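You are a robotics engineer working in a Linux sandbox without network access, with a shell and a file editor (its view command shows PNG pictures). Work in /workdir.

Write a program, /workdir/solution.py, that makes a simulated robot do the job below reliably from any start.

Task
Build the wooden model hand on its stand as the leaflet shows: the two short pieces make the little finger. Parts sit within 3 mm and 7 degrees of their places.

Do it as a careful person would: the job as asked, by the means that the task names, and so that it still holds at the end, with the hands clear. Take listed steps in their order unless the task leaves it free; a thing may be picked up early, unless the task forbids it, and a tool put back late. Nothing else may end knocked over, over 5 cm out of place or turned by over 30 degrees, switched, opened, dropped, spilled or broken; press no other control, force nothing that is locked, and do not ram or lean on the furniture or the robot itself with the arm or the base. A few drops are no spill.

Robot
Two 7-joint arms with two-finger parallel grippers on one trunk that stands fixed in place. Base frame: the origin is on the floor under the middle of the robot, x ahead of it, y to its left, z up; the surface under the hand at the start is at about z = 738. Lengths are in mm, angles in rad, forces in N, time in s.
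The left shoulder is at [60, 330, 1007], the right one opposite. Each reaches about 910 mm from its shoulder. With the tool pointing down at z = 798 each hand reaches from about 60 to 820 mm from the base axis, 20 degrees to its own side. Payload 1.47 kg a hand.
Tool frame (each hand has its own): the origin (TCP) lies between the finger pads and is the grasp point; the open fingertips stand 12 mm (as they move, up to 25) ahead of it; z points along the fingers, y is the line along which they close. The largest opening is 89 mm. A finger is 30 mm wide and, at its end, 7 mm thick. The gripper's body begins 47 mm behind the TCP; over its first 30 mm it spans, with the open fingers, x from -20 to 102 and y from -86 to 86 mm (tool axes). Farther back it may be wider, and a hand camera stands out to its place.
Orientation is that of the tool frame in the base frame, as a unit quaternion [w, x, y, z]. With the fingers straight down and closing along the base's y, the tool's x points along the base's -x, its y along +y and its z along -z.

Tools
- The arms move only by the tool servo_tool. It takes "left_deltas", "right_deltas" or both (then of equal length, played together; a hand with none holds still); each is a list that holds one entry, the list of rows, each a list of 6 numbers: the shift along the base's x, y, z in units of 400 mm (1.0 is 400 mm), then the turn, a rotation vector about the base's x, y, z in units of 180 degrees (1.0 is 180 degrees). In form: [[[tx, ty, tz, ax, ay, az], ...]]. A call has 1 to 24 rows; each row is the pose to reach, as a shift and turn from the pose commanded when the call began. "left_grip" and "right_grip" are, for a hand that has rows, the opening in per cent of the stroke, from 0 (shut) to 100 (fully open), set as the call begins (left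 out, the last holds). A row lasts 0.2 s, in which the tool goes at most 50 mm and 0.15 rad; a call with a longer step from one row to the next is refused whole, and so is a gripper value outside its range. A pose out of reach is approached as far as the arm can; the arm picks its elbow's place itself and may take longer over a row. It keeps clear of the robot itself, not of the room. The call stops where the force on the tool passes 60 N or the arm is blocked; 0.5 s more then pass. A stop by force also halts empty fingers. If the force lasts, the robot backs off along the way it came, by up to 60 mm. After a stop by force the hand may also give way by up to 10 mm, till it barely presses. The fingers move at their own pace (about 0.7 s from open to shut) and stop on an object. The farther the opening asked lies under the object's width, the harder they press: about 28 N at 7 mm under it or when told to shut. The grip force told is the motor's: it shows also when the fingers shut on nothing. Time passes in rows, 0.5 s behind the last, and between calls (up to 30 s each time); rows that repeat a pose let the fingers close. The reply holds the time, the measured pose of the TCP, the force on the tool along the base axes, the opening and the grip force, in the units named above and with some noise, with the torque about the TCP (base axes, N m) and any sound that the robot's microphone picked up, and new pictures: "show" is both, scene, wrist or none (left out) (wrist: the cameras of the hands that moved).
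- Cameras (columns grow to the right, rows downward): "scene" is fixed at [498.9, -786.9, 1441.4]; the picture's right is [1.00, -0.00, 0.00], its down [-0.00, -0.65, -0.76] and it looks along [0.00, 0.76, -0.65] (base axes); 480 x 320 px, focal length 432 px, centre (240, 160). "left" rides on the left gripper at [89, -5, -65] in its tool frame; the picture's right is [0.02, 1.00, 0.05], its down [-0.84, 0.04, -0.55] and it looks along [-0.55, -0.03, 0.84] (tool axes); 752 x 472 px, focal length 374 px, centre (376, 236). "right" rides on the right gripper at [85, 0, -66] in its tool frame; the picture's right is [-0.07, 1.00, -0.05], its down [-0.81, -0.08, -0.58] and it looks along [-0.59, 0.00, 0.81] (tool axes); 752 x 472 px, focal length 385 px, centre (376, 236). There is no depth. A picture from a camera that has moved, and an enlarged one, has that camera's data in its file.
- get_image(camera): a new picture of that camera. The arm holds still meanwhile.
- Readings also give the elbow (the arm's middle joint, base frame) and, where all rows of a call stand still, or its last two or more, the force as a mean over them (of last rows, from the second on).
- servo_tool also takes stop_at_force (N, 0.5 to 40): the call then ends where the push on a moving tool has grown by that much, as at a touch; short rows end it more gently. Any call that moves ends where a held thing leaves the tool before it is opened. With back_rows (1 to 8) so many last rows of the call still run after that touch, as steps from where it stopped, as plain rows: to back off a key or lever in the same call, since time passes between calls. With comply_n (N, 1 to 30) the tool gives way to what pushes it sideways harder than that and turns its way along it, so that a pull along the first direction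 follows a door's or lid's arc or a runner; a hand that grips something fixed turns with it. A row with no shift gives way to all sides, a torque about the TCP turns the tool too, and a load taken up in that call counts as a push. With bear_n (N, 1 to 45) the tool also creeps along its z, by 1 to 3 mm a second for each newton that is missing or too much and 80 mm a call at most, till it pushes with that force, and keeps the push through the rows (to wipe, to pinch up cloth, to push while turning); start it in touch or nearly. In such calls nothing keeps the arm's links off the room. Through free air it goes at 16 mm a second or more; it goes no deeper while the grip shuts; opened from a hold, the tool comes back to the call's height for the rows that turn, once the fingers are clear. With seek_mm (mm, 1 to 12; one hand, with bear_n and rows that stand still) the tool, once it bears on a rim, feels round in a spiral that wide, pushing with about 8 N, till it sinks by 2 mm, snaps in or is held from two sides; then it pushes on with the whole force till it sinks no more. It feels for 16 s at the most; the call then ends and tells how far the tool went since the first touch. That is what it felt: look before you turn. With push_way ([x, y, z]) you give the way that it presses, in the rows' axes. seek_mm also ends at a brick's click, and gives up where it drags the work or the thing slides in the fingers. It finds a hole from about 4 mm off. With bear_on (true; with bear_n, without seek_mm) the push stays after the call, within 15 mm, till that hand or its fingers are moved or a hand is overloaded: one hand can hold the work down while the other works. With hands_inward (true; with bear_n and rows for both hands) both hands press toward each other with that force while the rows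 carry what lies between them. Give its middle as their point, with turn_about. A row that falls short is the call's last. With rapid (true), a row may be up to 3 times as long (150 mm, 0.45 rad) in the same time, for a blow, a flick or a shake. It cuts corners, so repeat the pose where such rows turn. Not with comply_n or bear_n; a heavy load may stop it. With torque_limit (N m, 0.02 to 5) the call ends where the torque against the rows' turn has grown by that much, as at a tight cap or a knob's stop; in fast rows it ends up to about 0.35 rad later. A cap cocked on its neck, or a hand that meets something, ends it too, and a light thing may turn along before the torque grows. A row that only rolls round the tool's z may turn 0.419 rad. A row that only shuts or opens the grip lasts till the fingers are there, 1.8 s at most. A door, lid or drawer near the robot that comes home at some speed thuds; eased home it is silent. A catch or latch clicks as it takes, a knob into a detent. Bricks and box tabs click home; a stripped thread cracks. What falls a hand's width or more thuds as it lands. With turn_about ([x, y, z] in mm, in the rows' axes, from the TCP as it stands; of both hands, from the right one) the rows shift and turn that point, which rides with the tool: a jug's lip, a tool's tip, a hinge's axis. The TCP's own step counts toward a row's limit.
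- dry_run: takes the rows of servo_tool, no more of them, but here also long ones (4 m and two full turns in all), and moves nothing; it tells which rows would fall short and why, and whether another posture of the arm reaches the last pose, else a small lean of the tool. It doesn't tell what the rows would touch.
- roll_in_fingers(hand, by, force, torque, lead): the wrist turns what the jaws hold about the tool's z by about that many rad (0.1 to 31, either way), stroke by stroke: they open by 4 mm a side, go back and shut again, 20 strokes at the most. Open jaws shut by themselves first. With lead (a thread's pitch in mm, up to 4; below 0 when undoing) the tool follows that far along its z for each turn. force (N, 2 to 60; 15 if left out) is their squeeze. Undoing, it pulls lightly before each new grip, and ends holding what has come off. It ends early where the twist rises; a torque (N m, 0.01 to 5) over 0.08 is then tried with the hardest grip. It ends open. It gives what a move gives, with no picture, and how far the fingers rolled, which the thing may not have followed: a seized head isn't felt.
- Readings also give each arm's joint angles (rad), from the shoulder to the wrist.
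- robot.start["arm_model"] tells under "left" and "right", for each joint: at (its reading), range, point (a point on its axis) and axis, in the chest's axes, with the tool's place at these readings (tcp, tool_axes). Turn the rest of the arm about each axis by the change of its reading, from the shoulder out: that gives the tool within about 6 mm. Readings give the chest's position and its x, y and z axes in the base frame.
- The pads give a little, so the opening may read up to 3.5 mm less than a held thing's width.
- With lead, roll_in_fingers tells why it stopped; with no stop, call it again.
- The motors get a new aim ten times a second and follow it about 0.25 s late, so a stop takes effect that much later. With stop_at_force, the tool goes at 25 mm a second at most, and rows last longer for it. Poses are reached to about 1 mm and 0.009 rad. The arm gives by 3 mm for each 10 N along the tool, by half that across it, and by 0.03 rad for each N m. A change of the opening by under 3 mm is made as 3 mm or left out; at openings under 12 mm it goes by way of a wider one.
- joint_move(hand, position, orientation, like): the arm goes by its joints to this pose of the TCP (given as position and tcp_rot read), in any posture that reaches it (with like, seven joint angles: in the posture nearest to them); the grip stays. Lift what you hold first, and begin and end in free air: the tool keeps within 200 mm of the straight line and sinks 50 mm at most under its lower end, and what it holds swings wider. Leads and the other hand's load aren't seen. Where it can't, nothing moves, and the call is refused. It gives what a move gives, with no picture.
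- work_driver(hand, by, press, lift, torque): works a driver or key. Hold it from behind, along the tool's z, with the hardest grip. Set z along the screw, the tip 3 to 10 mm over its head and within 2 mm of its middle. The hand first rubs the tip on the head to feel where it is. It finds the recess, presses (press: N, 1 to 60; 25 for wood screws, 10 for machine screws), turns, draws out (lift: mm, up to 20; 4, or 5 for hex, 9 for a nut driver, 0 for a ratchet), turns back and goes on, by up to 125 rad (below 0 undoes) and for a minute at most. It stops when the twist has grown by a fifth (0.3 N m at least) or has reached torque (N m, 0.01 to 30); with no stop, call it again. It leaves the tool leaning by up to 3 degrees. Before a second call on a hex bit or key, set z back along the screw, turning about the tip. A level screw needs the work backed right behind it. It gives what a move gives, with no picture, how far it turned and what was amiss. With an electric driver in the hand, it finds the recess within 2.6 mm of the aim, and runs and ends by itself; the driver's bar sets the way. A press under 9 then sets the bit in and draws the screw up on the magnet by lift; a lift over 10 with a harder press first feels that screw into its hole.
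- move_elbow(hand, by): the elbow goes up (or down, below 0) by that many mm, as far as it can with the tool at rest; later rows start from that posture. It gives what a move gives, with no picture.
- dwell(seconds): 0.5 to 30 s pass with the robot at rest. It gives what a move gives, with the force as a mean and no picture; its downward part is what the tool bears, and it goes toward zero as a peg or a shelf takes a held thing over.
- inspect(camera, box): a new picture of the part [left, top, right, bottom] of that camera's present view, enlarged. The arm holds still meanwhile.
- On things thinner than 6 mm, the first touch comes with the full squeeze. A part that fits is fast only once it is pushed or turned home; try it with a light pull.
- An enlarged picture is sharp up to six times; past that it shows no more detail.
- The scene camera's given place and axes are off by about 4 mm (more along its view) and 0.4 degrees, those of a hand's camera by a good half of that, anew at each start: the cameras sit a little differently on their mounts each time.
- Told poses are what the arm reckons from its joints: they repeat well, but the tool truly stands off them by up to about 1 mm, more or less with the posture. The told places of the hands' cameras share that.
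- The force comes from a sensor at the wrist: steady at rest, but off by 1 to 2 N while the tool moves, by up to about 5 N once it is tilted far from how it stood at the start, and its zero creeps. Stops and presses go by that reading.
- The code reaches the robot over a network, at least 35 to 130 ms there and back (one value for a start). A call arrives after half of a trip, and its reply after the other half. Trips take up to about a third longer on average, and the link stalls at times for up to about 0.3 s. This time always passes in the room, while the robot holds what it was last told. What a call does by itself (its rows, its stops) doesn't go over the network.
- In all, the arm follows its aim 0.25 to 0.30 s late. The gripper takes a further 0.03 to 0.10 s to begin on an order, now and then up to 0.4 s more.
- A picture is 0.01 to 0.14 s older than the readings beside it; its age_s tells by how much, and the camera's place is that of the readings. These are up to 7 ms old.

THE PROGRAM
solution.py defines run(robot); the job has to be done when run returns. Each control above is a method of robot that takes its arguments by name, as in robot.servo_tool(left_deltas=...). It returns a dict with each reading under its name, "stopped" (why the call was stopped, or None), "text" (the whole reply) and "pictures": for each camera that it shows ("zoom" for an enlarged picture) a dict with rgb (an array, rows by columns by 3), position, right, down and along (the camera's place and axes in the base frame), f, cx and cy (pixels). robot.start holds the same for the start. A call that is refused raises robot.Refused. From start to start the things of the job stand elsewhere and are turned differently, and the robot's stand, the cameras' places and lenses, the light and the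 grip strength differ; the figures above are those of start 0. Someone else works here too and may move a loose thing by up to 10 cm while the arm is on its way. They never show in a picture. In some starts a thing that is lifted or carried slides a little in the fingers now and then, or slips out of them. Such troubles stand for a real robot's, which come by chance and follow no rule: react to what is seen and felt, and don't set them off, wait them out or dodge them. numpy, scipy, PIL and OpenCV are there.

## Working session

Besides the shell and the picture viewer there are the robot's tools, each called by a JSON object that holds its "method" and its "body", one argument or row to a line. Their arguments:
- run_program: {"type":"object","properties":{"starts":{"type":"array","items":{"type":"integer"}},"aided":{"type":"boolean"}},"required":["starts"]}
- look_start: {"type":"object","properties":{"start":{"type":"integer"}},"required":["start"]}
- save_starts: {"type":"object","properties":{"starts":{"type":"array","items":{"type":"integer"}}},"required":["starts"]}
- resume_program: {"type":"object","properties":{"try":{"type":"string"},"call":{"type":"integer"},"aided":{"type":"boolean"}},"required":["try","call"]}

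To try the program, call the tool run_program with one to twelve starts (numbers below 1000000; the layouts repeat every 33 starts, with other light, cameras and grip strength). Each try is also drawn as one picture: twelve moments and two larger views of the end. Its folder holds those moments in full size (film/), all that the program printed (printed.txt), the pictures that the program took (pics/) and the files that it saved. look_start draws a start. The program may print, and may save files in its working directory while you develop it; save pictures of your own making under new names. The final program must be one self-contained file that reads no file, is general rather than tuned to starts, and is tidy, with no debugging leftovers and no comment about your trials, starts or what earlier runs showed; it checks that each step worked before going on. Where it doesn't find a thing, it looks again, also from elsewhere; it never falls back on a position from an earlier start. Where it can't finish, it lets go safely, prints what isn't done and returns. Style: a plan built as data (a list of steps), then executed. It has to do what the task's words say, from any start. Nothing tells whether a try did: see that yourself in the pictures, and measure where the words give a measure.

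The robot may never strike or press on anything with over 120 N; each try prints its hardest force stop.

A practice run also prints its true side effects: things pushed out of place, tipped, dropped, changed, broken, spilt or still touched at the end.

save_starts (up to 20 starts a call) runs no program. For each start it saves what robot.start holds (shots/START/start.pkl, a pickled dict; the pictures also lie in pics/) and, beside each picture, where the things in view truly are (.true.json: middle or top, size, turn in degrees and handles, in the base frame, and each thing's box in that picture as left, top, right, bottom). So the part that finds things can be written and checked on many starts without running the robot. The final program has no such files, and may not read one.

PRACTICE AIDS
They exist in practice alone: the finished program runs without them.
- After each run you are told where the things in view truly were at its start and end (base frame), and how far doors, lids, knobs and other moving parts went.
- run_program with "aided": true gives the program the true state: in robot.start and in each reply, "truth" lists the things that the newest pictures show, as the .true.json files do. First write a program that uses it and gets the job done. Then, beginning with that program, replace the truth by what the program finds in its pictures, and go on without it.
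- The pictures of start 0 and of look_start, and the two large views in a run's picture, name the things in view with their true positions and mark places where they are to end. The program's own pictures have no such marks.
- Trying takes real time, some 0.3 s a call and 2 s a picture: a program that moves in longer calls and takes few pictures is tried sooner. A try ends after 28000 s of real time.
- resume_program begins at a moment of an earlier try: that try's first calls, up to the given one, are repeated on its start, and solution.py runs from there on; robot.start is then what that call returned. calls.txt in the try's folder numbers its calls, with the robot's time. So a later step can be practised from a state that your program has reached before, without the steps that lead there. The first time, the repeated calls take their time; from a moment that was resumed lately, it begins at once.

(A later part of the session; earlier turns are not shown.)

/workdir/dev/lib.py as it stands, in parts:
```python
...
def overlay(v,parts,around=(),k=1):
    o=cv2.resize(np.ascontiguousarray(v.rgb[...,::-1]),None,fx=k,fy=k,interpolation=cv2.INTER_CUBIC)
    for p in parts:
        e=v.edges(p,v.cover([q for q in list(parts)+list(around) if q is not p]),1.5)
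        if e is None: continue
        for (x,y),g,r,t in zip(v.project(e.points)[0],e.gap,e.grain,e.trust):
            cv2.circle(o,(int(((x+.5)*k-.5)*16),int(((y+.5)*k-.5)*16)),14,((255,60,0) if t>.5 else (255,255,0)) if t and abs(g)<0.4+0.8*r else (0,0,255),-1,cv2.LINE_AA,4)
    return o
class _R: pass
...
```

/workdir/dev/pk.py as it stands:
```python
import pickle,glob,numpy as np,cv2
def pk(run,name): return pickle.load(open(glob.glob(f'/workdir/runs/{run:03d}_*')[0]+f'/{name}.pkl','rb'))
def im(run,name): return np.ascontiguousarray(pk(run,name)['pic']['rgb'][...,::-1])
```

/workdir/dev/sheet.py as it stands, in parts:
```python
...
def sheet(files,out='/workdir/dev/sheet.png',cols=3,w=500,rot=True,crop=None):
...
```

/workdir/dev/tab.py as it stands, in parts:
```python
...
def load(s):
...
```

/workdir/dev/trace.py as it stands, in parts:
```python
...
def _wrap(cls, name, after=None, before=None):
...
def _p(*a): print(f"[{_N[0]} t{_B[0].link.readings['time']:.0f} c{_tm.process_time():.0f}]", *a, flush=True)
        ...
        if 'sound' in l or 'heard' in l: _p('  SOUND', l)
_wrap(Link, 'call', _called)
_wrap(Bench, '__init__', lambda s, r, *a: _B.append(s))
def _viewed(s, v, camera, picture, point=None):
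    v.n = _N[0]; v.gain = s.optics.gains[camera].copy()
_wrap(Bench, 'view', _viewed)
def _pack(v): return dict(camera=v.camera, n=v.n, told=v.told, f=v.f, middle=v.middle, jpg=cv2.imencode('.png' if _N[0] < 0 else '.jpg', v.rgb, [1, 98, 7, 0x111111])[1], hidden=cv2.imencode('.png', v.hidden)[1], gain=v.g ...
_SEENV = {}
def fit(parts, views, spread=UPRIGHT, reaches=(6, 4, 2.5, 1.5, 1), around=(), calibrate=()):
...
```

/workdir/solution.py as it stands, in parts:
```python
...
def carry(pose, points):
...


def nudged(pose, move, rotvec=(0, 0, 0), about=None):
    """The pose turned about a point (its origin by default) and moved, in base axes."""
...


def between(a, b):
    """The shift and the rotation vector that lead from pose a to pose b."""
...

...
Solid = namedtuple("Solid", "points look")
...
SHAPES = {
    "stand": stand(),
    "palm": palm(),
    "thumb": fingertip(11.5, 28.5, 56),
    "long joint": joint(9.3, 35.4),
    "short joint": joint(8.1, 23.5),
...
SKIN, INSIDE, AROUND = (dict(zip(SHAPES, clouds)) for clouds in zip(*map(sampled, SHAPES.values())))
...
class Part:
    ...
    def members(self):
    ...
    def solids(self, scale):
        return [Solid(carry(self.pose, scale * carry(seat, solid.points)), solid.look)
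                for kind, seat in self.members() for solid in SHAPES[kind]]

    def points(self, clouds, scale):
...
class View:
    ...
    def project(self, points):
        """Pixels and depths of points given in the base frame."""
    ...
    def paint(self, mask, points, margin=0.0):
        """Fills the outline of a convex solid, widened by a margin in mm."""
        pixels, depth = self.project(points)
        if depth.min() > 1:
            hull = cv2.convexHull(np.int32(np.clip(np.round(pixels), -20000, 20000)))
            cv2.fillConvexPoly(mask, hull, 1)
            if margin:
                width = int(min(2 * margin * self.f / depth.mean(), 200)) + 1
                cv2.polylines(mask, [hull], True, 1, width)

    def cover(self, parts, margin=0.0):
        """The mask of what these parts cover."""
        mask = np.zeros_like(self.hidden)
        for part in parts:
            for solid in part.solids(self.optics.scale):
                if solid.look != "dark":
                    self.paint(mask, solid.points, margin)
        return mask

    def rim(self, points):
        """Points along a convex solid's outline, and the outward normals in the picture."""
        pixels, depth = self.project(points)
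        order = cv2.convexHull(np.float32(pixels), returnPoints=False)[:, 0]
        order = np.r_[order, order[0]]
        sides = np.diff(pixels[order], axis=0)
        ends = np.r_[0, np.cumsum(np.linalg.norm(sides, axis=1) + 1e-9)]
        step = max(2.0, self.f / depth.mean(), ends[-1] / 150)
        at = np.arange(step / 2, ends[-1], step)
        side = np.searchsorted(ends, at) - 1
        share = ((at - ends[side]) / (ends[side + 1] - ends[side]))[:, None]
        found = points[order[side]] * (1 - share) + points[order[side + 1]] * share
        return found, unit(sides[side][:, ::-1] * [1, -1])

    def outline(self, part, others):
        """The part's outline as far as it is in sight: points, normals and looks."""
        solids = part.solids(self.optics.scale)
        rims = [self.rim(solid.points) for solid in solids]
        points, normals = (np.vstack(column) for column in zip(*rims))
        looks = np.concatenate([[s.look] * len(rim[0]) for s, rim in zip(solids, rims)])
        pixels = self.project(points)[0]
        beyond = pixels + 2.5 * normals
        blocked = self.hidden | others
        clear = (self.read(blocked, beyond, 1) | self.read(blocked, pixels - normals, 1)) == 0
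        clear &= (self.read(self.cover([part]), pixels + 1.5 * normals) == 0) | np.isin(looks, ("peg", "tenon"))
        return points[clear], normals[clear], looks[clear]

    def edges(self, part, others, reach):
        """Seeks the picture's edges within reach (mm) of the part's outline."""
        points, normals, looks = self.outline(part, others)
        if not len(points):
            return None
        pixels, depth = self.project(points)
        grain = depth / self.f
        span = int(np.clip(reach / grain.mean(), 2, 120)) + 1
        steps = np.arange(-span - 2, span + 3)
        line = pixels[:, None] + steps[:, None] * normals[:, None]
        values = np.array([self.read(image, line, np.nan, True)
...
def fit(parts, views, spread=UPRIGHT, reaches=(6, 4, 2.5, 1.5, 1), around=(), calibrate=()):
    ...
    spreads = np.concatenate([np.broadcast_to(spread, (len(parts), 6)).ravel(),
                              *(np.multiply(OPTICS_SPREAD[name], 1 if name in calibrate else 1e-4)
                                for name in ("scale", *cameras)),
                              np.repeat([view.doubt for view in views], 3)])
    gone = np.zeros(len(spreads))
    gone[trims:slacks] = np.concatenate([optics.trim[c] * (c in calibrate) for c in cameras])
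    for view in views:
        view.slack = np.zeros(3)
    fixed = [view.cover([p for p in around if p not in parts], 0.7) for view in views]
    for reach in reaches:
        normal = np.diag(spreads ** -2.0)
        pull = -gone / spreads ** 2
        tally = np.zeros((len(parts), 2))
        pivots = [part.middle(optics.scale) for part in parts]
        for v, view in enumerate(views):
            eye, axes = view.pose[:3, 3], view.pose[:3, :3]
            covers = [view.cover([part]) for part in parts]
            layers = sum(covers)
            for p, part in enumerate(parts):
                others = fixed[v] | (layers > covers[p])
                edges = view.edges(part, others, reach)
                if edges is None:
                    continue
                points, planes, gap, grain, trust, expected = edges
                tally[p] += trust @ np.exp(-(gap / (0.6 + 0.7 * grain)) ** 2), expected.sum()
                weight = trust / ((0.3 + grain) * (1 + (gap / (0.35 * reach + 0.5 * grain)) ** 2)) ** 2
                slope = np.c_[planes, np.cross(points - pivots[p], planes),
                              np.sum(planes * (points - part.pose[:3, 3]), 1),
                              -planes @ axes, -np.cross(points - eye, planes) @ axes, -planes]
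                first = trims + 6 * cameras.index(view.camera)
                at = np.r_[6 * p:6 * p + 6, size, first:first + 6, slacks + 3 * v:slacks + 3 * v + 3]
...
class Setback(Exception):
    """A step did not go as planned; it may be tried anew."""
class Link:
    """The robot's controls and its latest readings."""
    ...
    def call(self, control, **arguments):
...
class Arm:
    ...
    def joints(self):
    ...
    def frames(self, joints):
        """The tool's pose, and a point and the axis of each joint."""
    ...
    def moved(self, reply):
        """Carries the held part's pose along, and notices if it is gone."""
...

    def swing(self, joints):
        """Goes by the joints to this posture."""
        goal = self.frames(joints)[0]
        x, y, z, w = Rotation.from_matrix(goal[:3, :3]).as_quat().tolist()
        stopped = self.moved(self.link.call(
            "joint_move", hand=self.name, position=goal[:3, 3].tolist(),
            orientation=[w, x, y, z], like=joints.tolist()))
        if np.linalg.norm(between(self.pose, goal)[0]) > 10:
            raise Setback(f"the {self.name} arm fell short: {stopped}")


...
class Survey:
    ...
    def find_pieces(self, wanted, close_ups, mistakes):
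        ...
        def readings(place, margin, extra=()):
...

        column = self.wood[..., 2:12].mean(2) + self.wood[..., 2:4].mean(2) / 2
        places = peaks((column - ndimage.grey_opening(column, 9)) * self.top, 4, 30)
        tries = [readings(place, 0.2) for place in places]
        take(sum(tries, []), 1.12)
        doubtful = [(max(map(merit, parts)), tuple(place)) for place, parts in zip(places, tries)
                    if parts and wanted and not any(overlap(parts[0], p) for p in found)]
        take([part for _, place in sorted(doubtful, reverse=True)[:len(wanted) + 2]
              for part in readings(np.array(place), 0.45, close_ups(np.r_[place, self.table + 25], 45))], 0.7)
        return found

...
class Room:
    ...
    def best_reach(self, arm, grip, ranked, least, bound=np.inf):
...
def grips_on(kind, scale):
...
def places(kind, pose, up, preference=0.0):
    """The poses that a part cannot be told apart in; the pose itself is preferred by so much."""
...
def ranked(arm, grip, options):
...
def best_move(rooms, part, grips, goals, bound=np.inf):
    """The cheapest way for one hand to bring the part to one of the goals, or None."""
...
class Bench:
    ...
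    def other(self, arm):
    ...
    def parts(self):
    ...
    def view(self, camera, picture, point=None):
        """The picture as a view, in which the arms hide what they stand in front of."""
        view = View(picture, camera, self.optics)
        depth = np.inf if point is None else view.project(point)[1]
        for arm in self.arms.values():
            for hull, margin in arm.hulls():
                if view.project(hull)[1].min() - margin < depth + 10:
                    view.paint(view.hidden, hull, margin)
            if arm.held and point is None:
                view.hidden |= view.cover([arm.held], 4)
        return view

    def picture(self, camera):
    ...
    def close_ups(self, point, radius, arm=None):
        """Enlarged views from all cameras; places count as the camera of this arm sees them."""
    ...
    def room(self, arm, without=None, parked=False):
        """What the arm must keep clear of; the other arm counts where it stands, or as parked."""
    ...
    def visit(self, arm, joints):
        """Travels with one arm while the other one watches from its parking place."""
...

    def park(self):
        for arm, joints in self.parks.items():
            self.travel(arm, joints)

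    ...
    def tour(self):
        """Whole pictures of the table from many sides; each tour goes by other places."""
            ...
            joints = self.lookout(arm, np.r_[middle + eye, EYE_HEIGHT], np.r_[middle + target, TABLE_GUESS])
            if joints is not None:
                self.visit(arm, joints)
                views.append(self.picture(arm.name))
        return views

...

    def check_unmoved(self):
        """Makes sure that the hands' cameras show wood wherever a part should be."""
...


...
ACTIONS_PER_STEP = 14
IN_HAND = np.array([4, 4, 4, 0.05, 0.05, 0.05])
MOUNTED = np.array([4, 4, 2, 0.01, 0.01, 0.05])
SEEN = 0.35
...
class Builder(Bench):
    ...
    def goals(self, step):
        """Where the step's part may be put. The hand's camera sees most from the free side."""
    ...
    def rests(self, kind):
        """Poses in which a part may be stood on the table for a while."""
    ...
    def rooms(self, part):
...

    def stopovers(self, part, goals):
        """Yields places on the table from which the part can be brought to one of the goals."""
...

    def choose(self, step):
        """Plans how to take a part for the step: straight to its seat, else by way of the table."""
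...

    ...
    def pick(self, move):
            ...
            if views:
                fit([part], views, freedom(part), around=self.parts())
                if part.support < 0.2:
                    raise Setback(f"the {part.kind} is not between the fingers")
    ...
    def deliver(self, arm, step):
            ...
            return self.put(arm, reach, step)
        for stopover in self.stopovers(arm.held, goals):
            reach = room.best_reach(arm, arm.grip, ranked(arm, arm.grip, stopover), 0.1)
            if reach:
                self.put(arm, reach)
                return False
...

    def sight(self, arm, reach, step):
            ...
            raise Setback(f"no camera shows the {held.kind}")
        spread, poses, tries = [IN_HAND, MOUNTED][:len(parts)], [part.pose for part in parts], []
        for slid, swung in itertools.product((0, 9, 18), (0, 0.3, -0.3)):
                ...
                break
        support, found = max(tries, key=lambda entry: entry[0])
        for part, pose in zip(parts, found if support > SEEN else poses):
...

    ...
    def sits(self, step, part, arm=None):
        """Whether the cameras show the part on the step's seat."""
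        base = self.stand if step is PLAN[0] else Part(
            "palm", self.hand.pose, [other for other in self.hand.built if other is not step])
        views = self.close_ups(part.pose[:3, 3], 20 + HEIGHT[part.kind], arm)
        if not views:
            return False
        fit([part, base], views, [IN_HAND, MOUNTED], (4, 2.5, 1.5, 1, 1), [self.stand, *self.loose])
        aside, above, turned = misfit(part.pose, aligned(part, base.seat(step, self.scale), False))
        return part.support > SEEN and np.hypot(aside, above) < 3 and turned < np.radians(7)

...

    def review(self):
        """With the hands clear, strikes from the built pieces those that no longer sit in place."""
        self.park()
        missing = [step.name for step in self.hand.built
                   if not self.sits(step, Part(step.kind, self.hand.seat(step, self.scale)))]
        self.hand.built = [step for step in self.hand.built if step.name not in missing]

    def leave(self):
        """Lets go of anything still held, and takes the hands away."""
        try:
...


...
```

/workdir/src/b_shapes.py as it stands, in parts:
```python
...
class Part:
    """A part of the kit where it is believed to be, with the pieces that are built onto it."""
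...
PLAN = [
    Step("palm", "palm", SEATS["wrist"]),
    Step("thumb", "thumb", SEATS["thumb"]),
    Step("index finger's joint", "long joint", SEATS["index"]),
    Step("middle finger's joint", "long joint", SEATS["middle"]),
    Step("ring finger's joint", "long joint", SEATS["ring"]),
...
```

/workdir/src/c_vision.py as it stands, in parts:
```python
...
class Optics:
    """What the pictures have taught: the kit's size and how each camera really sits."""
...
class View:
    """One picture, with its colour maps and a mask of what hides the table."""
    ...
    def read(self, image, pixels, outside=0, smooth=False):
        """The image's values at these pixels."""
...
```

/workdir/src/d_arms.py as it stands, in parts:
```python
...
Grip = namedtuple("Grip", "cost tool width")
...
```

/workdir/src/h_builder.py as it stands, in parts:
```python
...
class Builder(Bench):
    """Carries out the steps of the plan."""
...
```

View /workdir/runs/015_start0/film.png

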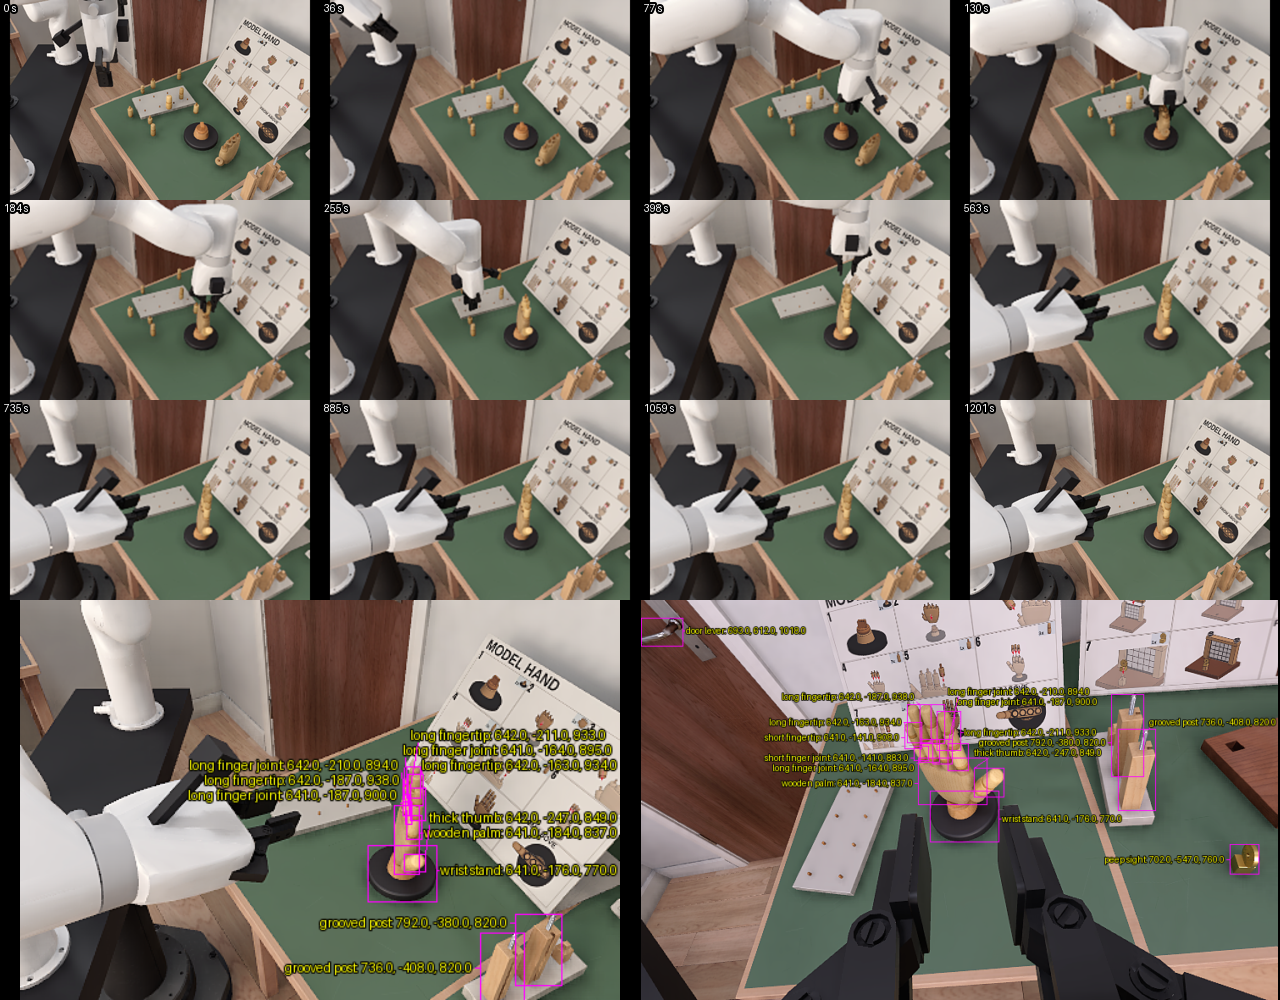

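```bash
cd /workdir && cat >> dev/lib.py <<'E'
STEP={s.name:s for s in PLAN}
class Rec:
    def __init__(s,run):
        s.dir=sorted(glob.glob(f'/workdir/runs/{run}' if '_' in str(run) else f'/workdir/runs/*_start{run}'))[-1]; s.start,s.recs,s.V=pickle.load(open(s.dir+'/rec.pkl','rb'))
    def at(s,n,who=None): return [r for r in s.recs if r['n']==n and (r['who']==who if who else r['who'] not in('state','tour'))]
    def optics(s,r): op=Optics(); op.scale=r['optics'][0]; op.trim={k:v.copy() for k,v in r['optics'][1].items()}; return op
    def view(s,n,op):
        d=s.V[n]; op.gains[d['camera']]=d['gain']; T=d['told']
        v=View(dict(rgb=cv2.imdecode(d['jpg'],1),position=T[:3,3],right=T[:3,0],down=T[:3,1],along=T[:3,2],f=d['f'],cx=d['middle'][0]+.5,cy=d['middle'][1]+.5),d['camera'],op)
        v.hidden=cv2.imdecode(d['hidden'],0); v.doubt=d['doubt']; return v
    def part(s,t):
        if not t: return None
        p=Part(t[0],t[1].copy(),[STEP[n] for n in t[2]]); p.support=t[3]; return p
    def builder(s,r):
        rb=_R(); rb.start={**s.start,'pictures':{n:{**p,'rgb':np.zeros(p['rgb'].shape[:2]+(3,),np.uint8)} for n,p in s.start['pictures'].items()}}
        b=Builder(rb); b.link.readings=r['readings']; b.optics=s.optics(r); b.table,b.clutter,b.spots=r['table'],r['clutter'],r['spots']
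        b.stand,b.hand,b.loose=s.part(r['stand']),s.part(r['hand']),[s.part(p) for p in r['loose']]; b.parks={b.arms[n]:j for n,j in r['parks'].items()}
        for n,(p,g) in r['held'].items(): b.arms[n].held,b.arms[n].grip=s.part(p),Grip(*g)
        return b
def shade(v,o): h=cv2.resize(v.hidden,o.shape[1::-1])>0; o[h]=o[h]//2+np.uint8([60,0,60]); return o
E
cat > dev/show.py <<'E'
# show.py start n [n...] : overlays of the fits recorded after call n
exec(open('/workdir/dev/lib.py').read())
ims=[]
for a in sys.argv[1:]:
    run,*ns=a.split(':'); R=Rec(run)
    for n in map(int,ns):
        r=max(R.at(n),key=lambda r:r['after'][0][3]+(r['after'][0][0]==R.at(n)[0]['after'][0][0])); op=R.optics(r); row=[]
        for k,sl in list(zip(r['views'],r['slack']))[-3:]:
            v=R.view(k,op); v.slack=sl; row.append(shade(v,overlay(v,[R.part(p) for p in r['after']],[R.part(p) for p in r['around']])))
        print(n,r['who'],[(p[0],round(p[3],2)) for p in r['after']],np.round(r['slack'][-3:],1).tolist())
        ims+=row+[row[0]*0]*(3-len(row))
sheet(ims,cols=3,w=480,rot=False)
E
python3 dev/show.py 0:324:329:301; grep -n -i -B2 'refus' runs/015_start0/calls.txt | cut -c1-330 | head; du -sh runs/015_start0; df -h /workdir | tail -1
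```

```text
324 sight [('short tip', np.float64(0.87)), ('palm', np.float64(0.42))] [[-0.3, 0.4, 0.7], [0.0, 0.0, -0.0], [-0.3, -0.4, -0.2]]
329 sight [('short tip', np.float64(0.81)), ('palm', np.float64(0.43))] [[-0.6, -0.3, 0.6], [0.0, 0.0, -0.0], [-0.5, -0.2, 0.1]]
301 sight [('long tip', np.float64(0.78)), ('palm', np.float64(0.44))] [[-0.4, -0.1, 0.4], [0.0, 0.0, 0.0], [-0.3, -0.4, -0.2]]
276M	runs/015_start0
/dev/vda        252G  2.7G   79G   4% /
```

View /workdir/dev/sheet.png

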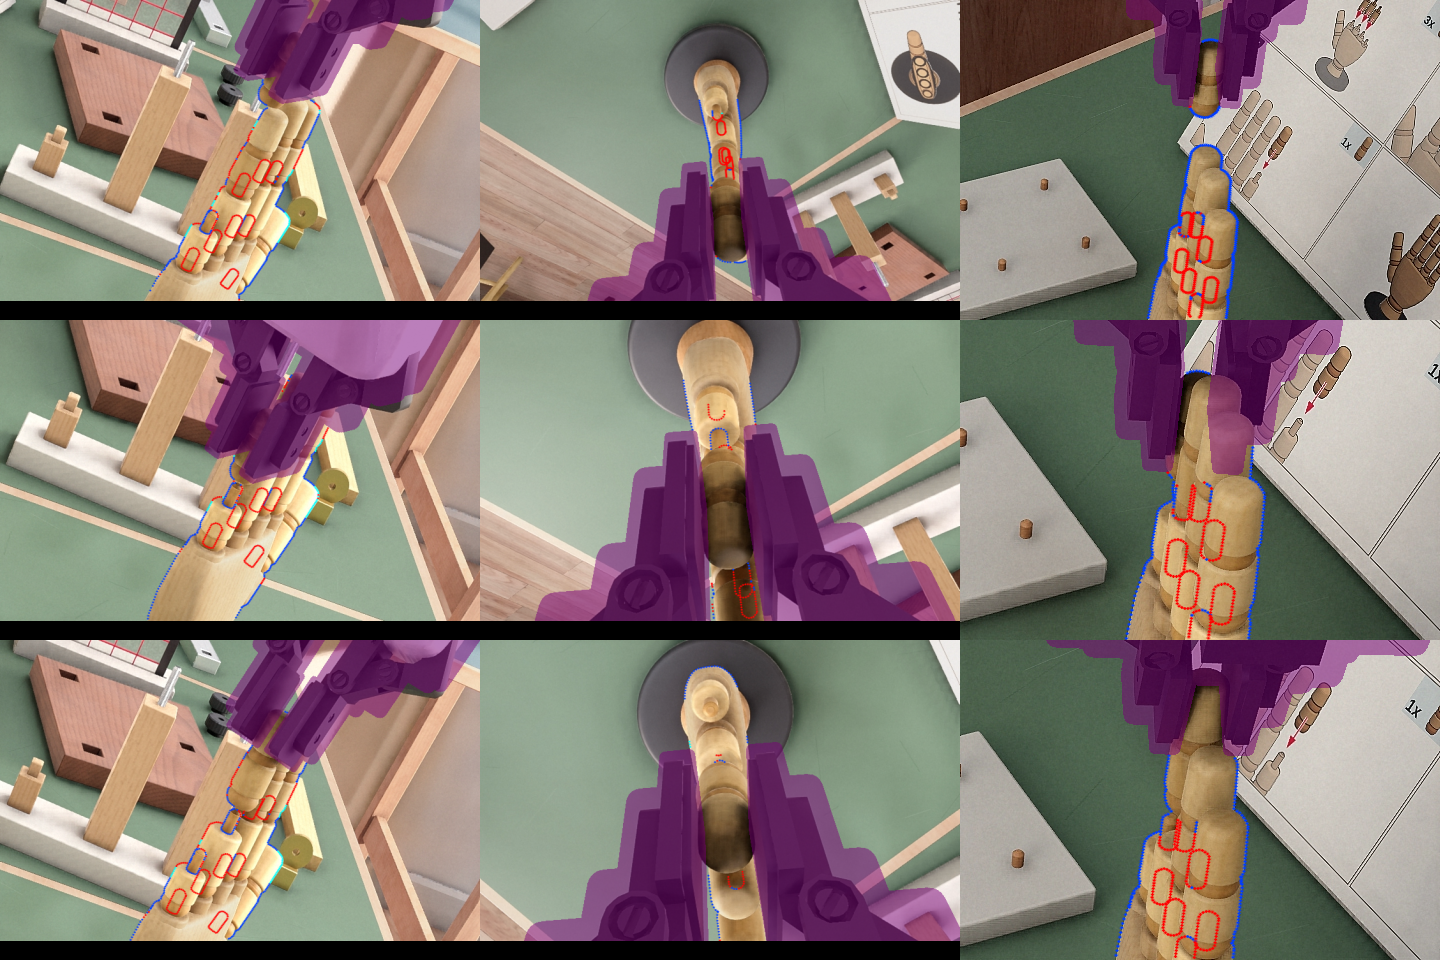

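```bash
cd /workdir && rm -rf runs/015_start0/pics && python3 - <<'E'
def sub(p,*pairs):
    s=open(p).read()
    for a,b in pairs:
        assert s.count(a)==1,(p,a,s.count(a)); s=s.replace(a,b)
    open(p,'w').write(s)
open('dev/ed.py','w').write('''def sub(p,*pairs):
    import glob
    p=glob.glob('/workdir/src/'+p+'_*.py')[0] if len(p)==1 else p; s=open(p).read()
    for a,b in pairs:
        if isinstance(a,tuple): i=s.index(a[0]); s=s[:i]+b+s[s.index(a[1],i) if a[1] else len(s):]
        else: assert s.count(a)==1,(p,a,s.count(a)); s=s.replace(a,b)
    open(p,'w').write(s)
''')
exec(open('dev/ed.py').read())
sub('b',('''        return [Solid(carry(self.pose, scale * carry(seat, solid.points)), solid.look)
                for kind, seat in self.members() for solid in SHAPES[kind]]
''','''        """Its solids in the base frame, without the pegs that pieces cover."""
        taken = np.array([carry(step.seat, 7 * Z) for step in self.built]).reshape(-1, 3)
        solids = [(carry(seat, points), look) for kind, seat in self.members() for points, look in SHAPES[kind]]
        return [Solid(carry(self.pose, scale * points), look) for points, look in solids
                if look != "peg" or np.all(np.linalg.norm(taken - points.mean(0), axis=1) > 2)]
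'''))
sub('c',(('    def cover(self, parts','    def rim('),'''    def depth_of(self, solid):
        return self.project(solid.points.mean(0))[1]

    def cover(self, solids, margin=0.0):
        """The mask of what the wooden ones of these solids cover."""
        mask = np.zeros_like(self.hidden)
        for solid in solids:
            if solid.look != "dark":
                self.paint(mask, solid.points, margin)
        return mask

    def surroundings(self, part, parts):
        """Masks of what may stand in front of the part, and of the other parts behind it."""
        depth = max(map(self.depth_of, part.solids(self.optics.scale)))
        solids = [s for other in set(parts) - {part} for s in other.solids(self.optics.scale)]
        return (self.cover([s for s in solids if self.depth_of(s) < depth], 0.7) | self.hidden,
                self.cover([s for s in solids if self.depth_of(s) >= depth], 0.7))

'''),
('def outline(self, part, others):','def outline(self, part, surroundings, reach):'),
(('        pixels = self.project(points)[0]\n        beyond','        return points[clear]'),'''        pixels, depth = self.project(points)
        front, behind = surroundings
        beyond = pixels + 2.5 * normals
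        far = beyond + ((reach + 1.5) * self.f / depth)[:, None] * normals
        clear = (self.read(front, beyond, 1) | self.read(front, pixels - normals, 1)) == 0
        clear &= self.read(behind, beyond) <= self.read(behind, far)
        clear &= (self.read(self.cover(solids), pixels + 1.5 * normals) == 0) | np.isin(looks, ("peg", "tenon"))
'''),
('def edges(self, part, others, reach):','def edges(self, part, surroundings, reach):'),
('self.outline(part, others)','self.outline(part, surroundings, reach)'),
('''    fixed = [view.cover([p for p in around if p not in parts], 0.7) for view in views]
''','''    surroundings = {}
'''),
(('            covers = [view.cover','                if edges is None'),'''            for p, part in enumerate(parts):
                if (v, p) not in surroundings or len(parts) > 1:
                    surroundings[v, p] = view.surroundings(part, [*parts, *around])
                edges = view.edges(part, surroundings[v, p], reach)
'''))
sub('g',('view.cover([arm.held], 4)','view.cover(arm.held.solids(self.scale), 4)'),
('''            if joints is not None:
                self.visit(arm, joints)
                views.append(self.picture(arm.name))''','''            if self.visited(arm, joints):
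                views.append(self.picture(arm.name))'''),
('''            if joints is not None:
                self.visit(arm, joints)
                views += self''','''            if self.visited(arm, joints):
                views += self'''),
('''    def park(self):''','''    def visited(self, arm, joints):
        """Visits a posture that can be done without; tells if the arm got there."""
        if joints is None:
            return False
        try:
            self.visit(arm, joints)
        except Setback:
            return False
        return True

    def park(self):'''),
(('    def check_unmoved',None),'''    def wood_shares(self, part, views):
        """For each view that shows the part's place, how much of it looks like wood."""
        shares = []
        for view in views:
            pixels = view.project(part.points(INSIDE, self.scale))[0]
            seen = view.read(view.hidden, pixels, 1) == 0
            if seen.mean() > 0.6:
                shares.append(np.mean((view.read(view.warmth, pixels[seen]) > 0.05)
                                      | (view.read(view.light, pixels[seen]) > 240)))
        return shares

    def check_unmoved(self):
        """Makes sure that the hands' cameras show wood wherever a part should be."""
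        views = [self.picture(name) for name in self.arms]
        for part in self.parts():
            if max(self.wood_shares(part, views), default=1) < 0.4:
                raise Setback(f"the {part.kind} is no longer where it was")


'''))
sub('d',(('    def swing(self, joints):',None),'''    def swing(self, joints, halvings=2):
        """Goes by the joints to this posture, in shorter legs if the robot refuses a long one."""
        goal = self.frames(joints)[0]
        x, y, z, w = Rotation.from_matrix(goal[:3, :3]).as_quat().tolist()
        try:
            reply = self.link.call("joint_move", hand=self.name, position=goal[:3, 3].tolist(),
                                   orientation=[w, x, y, z], like=joints.tolist())
        except Setback:
            if not halvings:
                raise
            self.swing((self.joints + joints) / 2, halvings - 1)
            self.swing(joints, halvings - 1)
            return
        stopped = self.moved(reply)
        if np.linalg.norm(between(self.pose, goal)[0]) > 10:
            raise Setback(f"the {self.name} arm fell short: {stopped}")


'''))
sub('e',('self.table + 25], 45))], 0.7)','self.table + 25], 45))], 0.88)'))
sub('h',('''IN_HAND = np.array([4, 4, 4, 0.05, 0.05, 0.05])
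''','''STEADY = np.array([0.2, 0.2, 0.2, 0.005, 0.005, 0.005])
SHIFTED = np.array([4, 4, 4, 0.05, 0.05, 0.05])
'''),('[IN_HAND, MOUNTED], (4,','[SHIFTED, MOUNTED], (4,'),
(('        spread, poses, tries =','        support, found ='),'''        poses, tries = [part.pose for part in parts], []
        for spread, slid, swung in [(STEADY, 0, 0), *itertools.product([SHIFTED], (0, 9, 18), (0, 0.3, -0.3))]:
            for part, pose in zip(parts, poses):
                part.pose = pose
            held.pose = nudged(held.pose, -slid * Z, swung * arm.pose[:3, 1], carry(arm.pose, 12 * Z))
            fit(parts, views, [spread, MOUNTED][:len(parts)], (7, 5, 3.5, 2.5, 1.5, 1, 1), self.parts())
            tries.append((held.support * (parts[-1].support > SEEN), [part.pose for part in parts]))
            if held.support > (0.72 if spread is STEADY else 0.62):
                break
'''),
(('    def review(self):','    def leave('),'''    def review(self):
        """With the hands clear, strikes from the built pieces those whose places show empty."""
        self.park()
        views = self.close_ups(carry(self.hand.pose, 100 * Z), 95)
        for step in list(self.hand.built):
            if min(self.wood_shares(Part(step.kind, self.hand.seat(step, self.scale)), views), default=1) < 0.4:
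                self.hand.built.remove(step)

'''),
('''        base = self.stand if step is PLAN[0] else Part(
            "palm", self.hand.pose, [other for other in self.hand.built if other is not step])
''','''        base = self.hand or self.stand
'''),('[self.stand, *self.loose])\n        aside','self.parts())\n        aside'),
('''        for part in parts:
            for stopover in self.stopovers(part, goals):
                move = best_move(self.rooms(part), part, grips, stopover)
                if move:
                    return move
''','''        for part, rest in itertools.product(parts, self.rests(step.kind)):
            move = best_move(self.rooms(part), part, grips, places(part.kind, rest, Z))
            if move and self.leads_on(part, rest, goals):
                return move
'''),
(('    def stopovers(','    def choose('),'''    def leads_on(self, part, rest, goals):
        """Whether the part, once it stands in this pose, can be brought to one of the goals."""
        return bool(best_move(self.rooms(part), Part(part.kind, rest), grips_on(part.kind, self.scale), goals))

'''),
('''        for stopover in self.stopovers(arm.held, goals):
            reach = room.best_reach(arm, arm.grip, ranked(arm, arm.grip, stopover), 0.1)
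            if reach:
''','''        for rest in self.rests(step.kind):
            reach = room.best_reach(arm, arm.grip, ranked(arm, arm.grip, places(step.kind, rest, Z)), 0.1)
            if reach and self.leads_on(arm.held, rest, goals):
'''))
sub('dev/lib.py',("v.edges(p,v.cover([q for q in list(parts)+list(around) if q is not p]),1.5)","v.edges(p,v.surroundings(p,[*parts,*around]),1.2)"))
sub('dev/trace.py',("_wrap(Link, 'call', _called)","""_wrap(Link, 'call', _called)
_call = Link.call
def _call2(self, control, **k):
    try: return _call(self, control, **k)
    except Setback as e:
        _p('  REFUSED', e, *([k['hand'], self.readings[k['hand'] + '_position'], self.readings[k['hand'] + '_joint angles'], np.array(k['position']), np.array(k['like'])] if control == 'joint_move' else [])); raise
Link.call = _call2"""))
E
cat > dev/sum.py <<'E'
# sum.py RUN : one short report per try of that run number
import sys,glob,re,shutil,numpy as np
for d in sorted(sum((glob.glob(f'/workdir/runs/{int(a):03d}_*') for a in sys.argv[1:]),[])):
    shutil.rmtree(d+'/pics',ignore_errors=True)
    L=[l.rstrip() for l in open(d+'/printed.txt') if l.strip()]
    def sup(who,i=0):
        seen={}
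        for l in L:
            if f'   {who} ' in l:
                v=re.findall(r' (\d\.\d\d) d\[',l); n=int(l[1:].split()[0])
                if len(v)>i: seen[n]=max(seen.get(n,0),float(v[i]))
        n=min(seen,key=seen.get,default=0); return f'{seen.get(n,0):.2f}@{n}'
    sv=[float(m) for l in L for m in re.findall(r' m(\d\.\d\d) s',l) if 'stand' not in l and 'palm' not in l]
    print('==',d.split('/')[-1],L[-1],L[-2][:60],'| surveys',sum('SURVEY' in l for l in L),'merit',min(sv,default=0),'id',sup('identify'),'pick',sup('pick'),'held',sup('sight'),'base',sup('sight',1),'sits',sup('sits'),'rests',sum('PUT None' in l for l in L))
    ev=[l for l in L[:-2] if not l.startswith(('[','     ')) or re.search('STOP|SEEK|SOUND|REFUSED',l)]
    for l in ev[:9]: print('    ',l[:210])
    if len(ev)>9: print('     ...',len(ev),ev[-1][:200])
E
cat > mk.sh <<'E'
cd /workdir; cat src/[a-h]_*.py dev/trace.py > solution.py && python3 -c "import solution" && wc -l solution.py
E
cat > /tmp/d2.py <<'E'
exec(open('/workdir/dev/lib.py').read())
R=Rec(0)
for r in R.recs:
    if r['who'] in('sight','sits') and 200<r['n']<356:
        op=R.optics(r); vs=[R.view(k,op) for k in r['views']]; ps=[R.part(p) for p in r['before']]; t=time.time()
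        fit(ps,vs,[STEADY if r['who']=='sight' else SHIFTED,MOUNTED],r['reaches'],[R.part(p) for p in r['around']])
        print(r['n'],r['who'],*[f"{p.kind} {p.support:.2f} {between(b[1],p.pose)[0].round(1)}" for p,b in zip(ps,r['before'])],round(time.time()-t,1))
E
sh mk.sh; python3 /tmp/d2.py
```

```text
1744 solution.py
209 sight short joint 0.86 [ 0.1 -0.  -0. ] palm 0.79 [0.2 0.4 0.2] 0.3
214 sight short joint 0.76 [-0.1 -0.   0. ] palm 0.83 [-0.4  0.   0.2] 0.3
218 sight short joint 0.69 [ 0.  -0.1  0.1] palm 0.82 [ 0.  -0.  -0.2] 0.3
224 sits short joint 0.82 [ 0.6 -0.4 -0.3] palm 0.88 [ 0.  -0.3 -0.1] 0.2
241 sight long tip 0.89 [ 0.1 -0.1 -0. ] palm 0.82 [-0.3 -0.4  0.1] 0.3
246 sight long tip 0.88 [0.  0.1 0.1] palm 0.83 [-0.  -0.5 -0.1] 0.3
252 sits long tip 0.85 [ 0.  -0.1  0.2] palm 0.77 [0.1 0.1 0.5] 0.2
269 sight long tip 0.86 [-0.5 -0.2  0.2] palm 0.80 [0.6 0.7 0.1] 0.3
274 sight long tip 0.83 [-0.1  0.2 -0.1] palm 0.81 [-0.1 -0.3  0.3] 0.3
280 sits long tip 0.91 [0.2 0.4 0. ] palm 0.86 [0.2 0.3 0.1] 0.2
296 sight long tip 0.89 [ 0.1 -0.3  0.1] palm 0.81 [-0.4  0.4  0.4] 0.3
301 sight long tip 0.79 [-0.1  0.2 -0.1] palm 0.78 [ 0.3 -0.1  0.1] 0.3
307 sits long tip 0.76 [-0.1 -1.   0.4] palm 0.88 [-0.2 -0.2  0.6] 0.2
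324 sight short tip 0.84 [ 0.1 -0.2  0.1] palm 0.83 [-0.3  0.9  0.7] 0.3
329 sight short tip 0.64 [-0.1  0.1 -0. ] palm 0.83 [ 0.1 -0.2 -0.2] 0.3
333 sight short tip 0.77 [ 0.2  0.  -0. ] palm 0.85 [-0.1  0.2  0.2] 0.3
339 sits short tip 0.76 [ 0.7 -0.2 -1. ] palm 0.91 [ 0.2  0.2 -0.1] 0.2
343 sits thumb 0.79 [0.2 0.2 0.5] palm 0.90 [ 0.5  1.1 -0.5] 0.2
346 sits long joint 0.86 [ 0.1 -0.1 -1.5] palm 0.83 [ 0.6  0.7 -0.4] 0.2
349 sits long joint 0.72 [ 0.9 -0.6 -0.9] palm 0.86 [ 0.6  0.5 -0.3] 0.2
352 sits long joint 0.77 [ 1.  -0.5 -0.9] palm 0.86 [ 0.6  0.3 -0.3] 0.2
355 sits short joint 0.91 [ 1.1  0.5 -0.6] palm 0.90 [ 0.7  0.7 -0.5] 0.2
```

```bash
cd /workdir && python3 - <<'E'
exec(open('dev/ed.py').read())
sub('h',('''            tries.append((held.support * (parts[-1].support > SEEN), [part.pose for part in parts]))
            if held.support > (0.72 if spread is STEADY else 0.62):
''','''            support = (held.support + 0.1 * (spread is STEADY)) * (parts[-1].support > SEEN)
            tries.append((support, [part.pose for part in parts]))
            if support > (0.82 if spread is STEADY else 0.62):
'''))
E
sh mk.sh
```

```text
1745 solution.py
```

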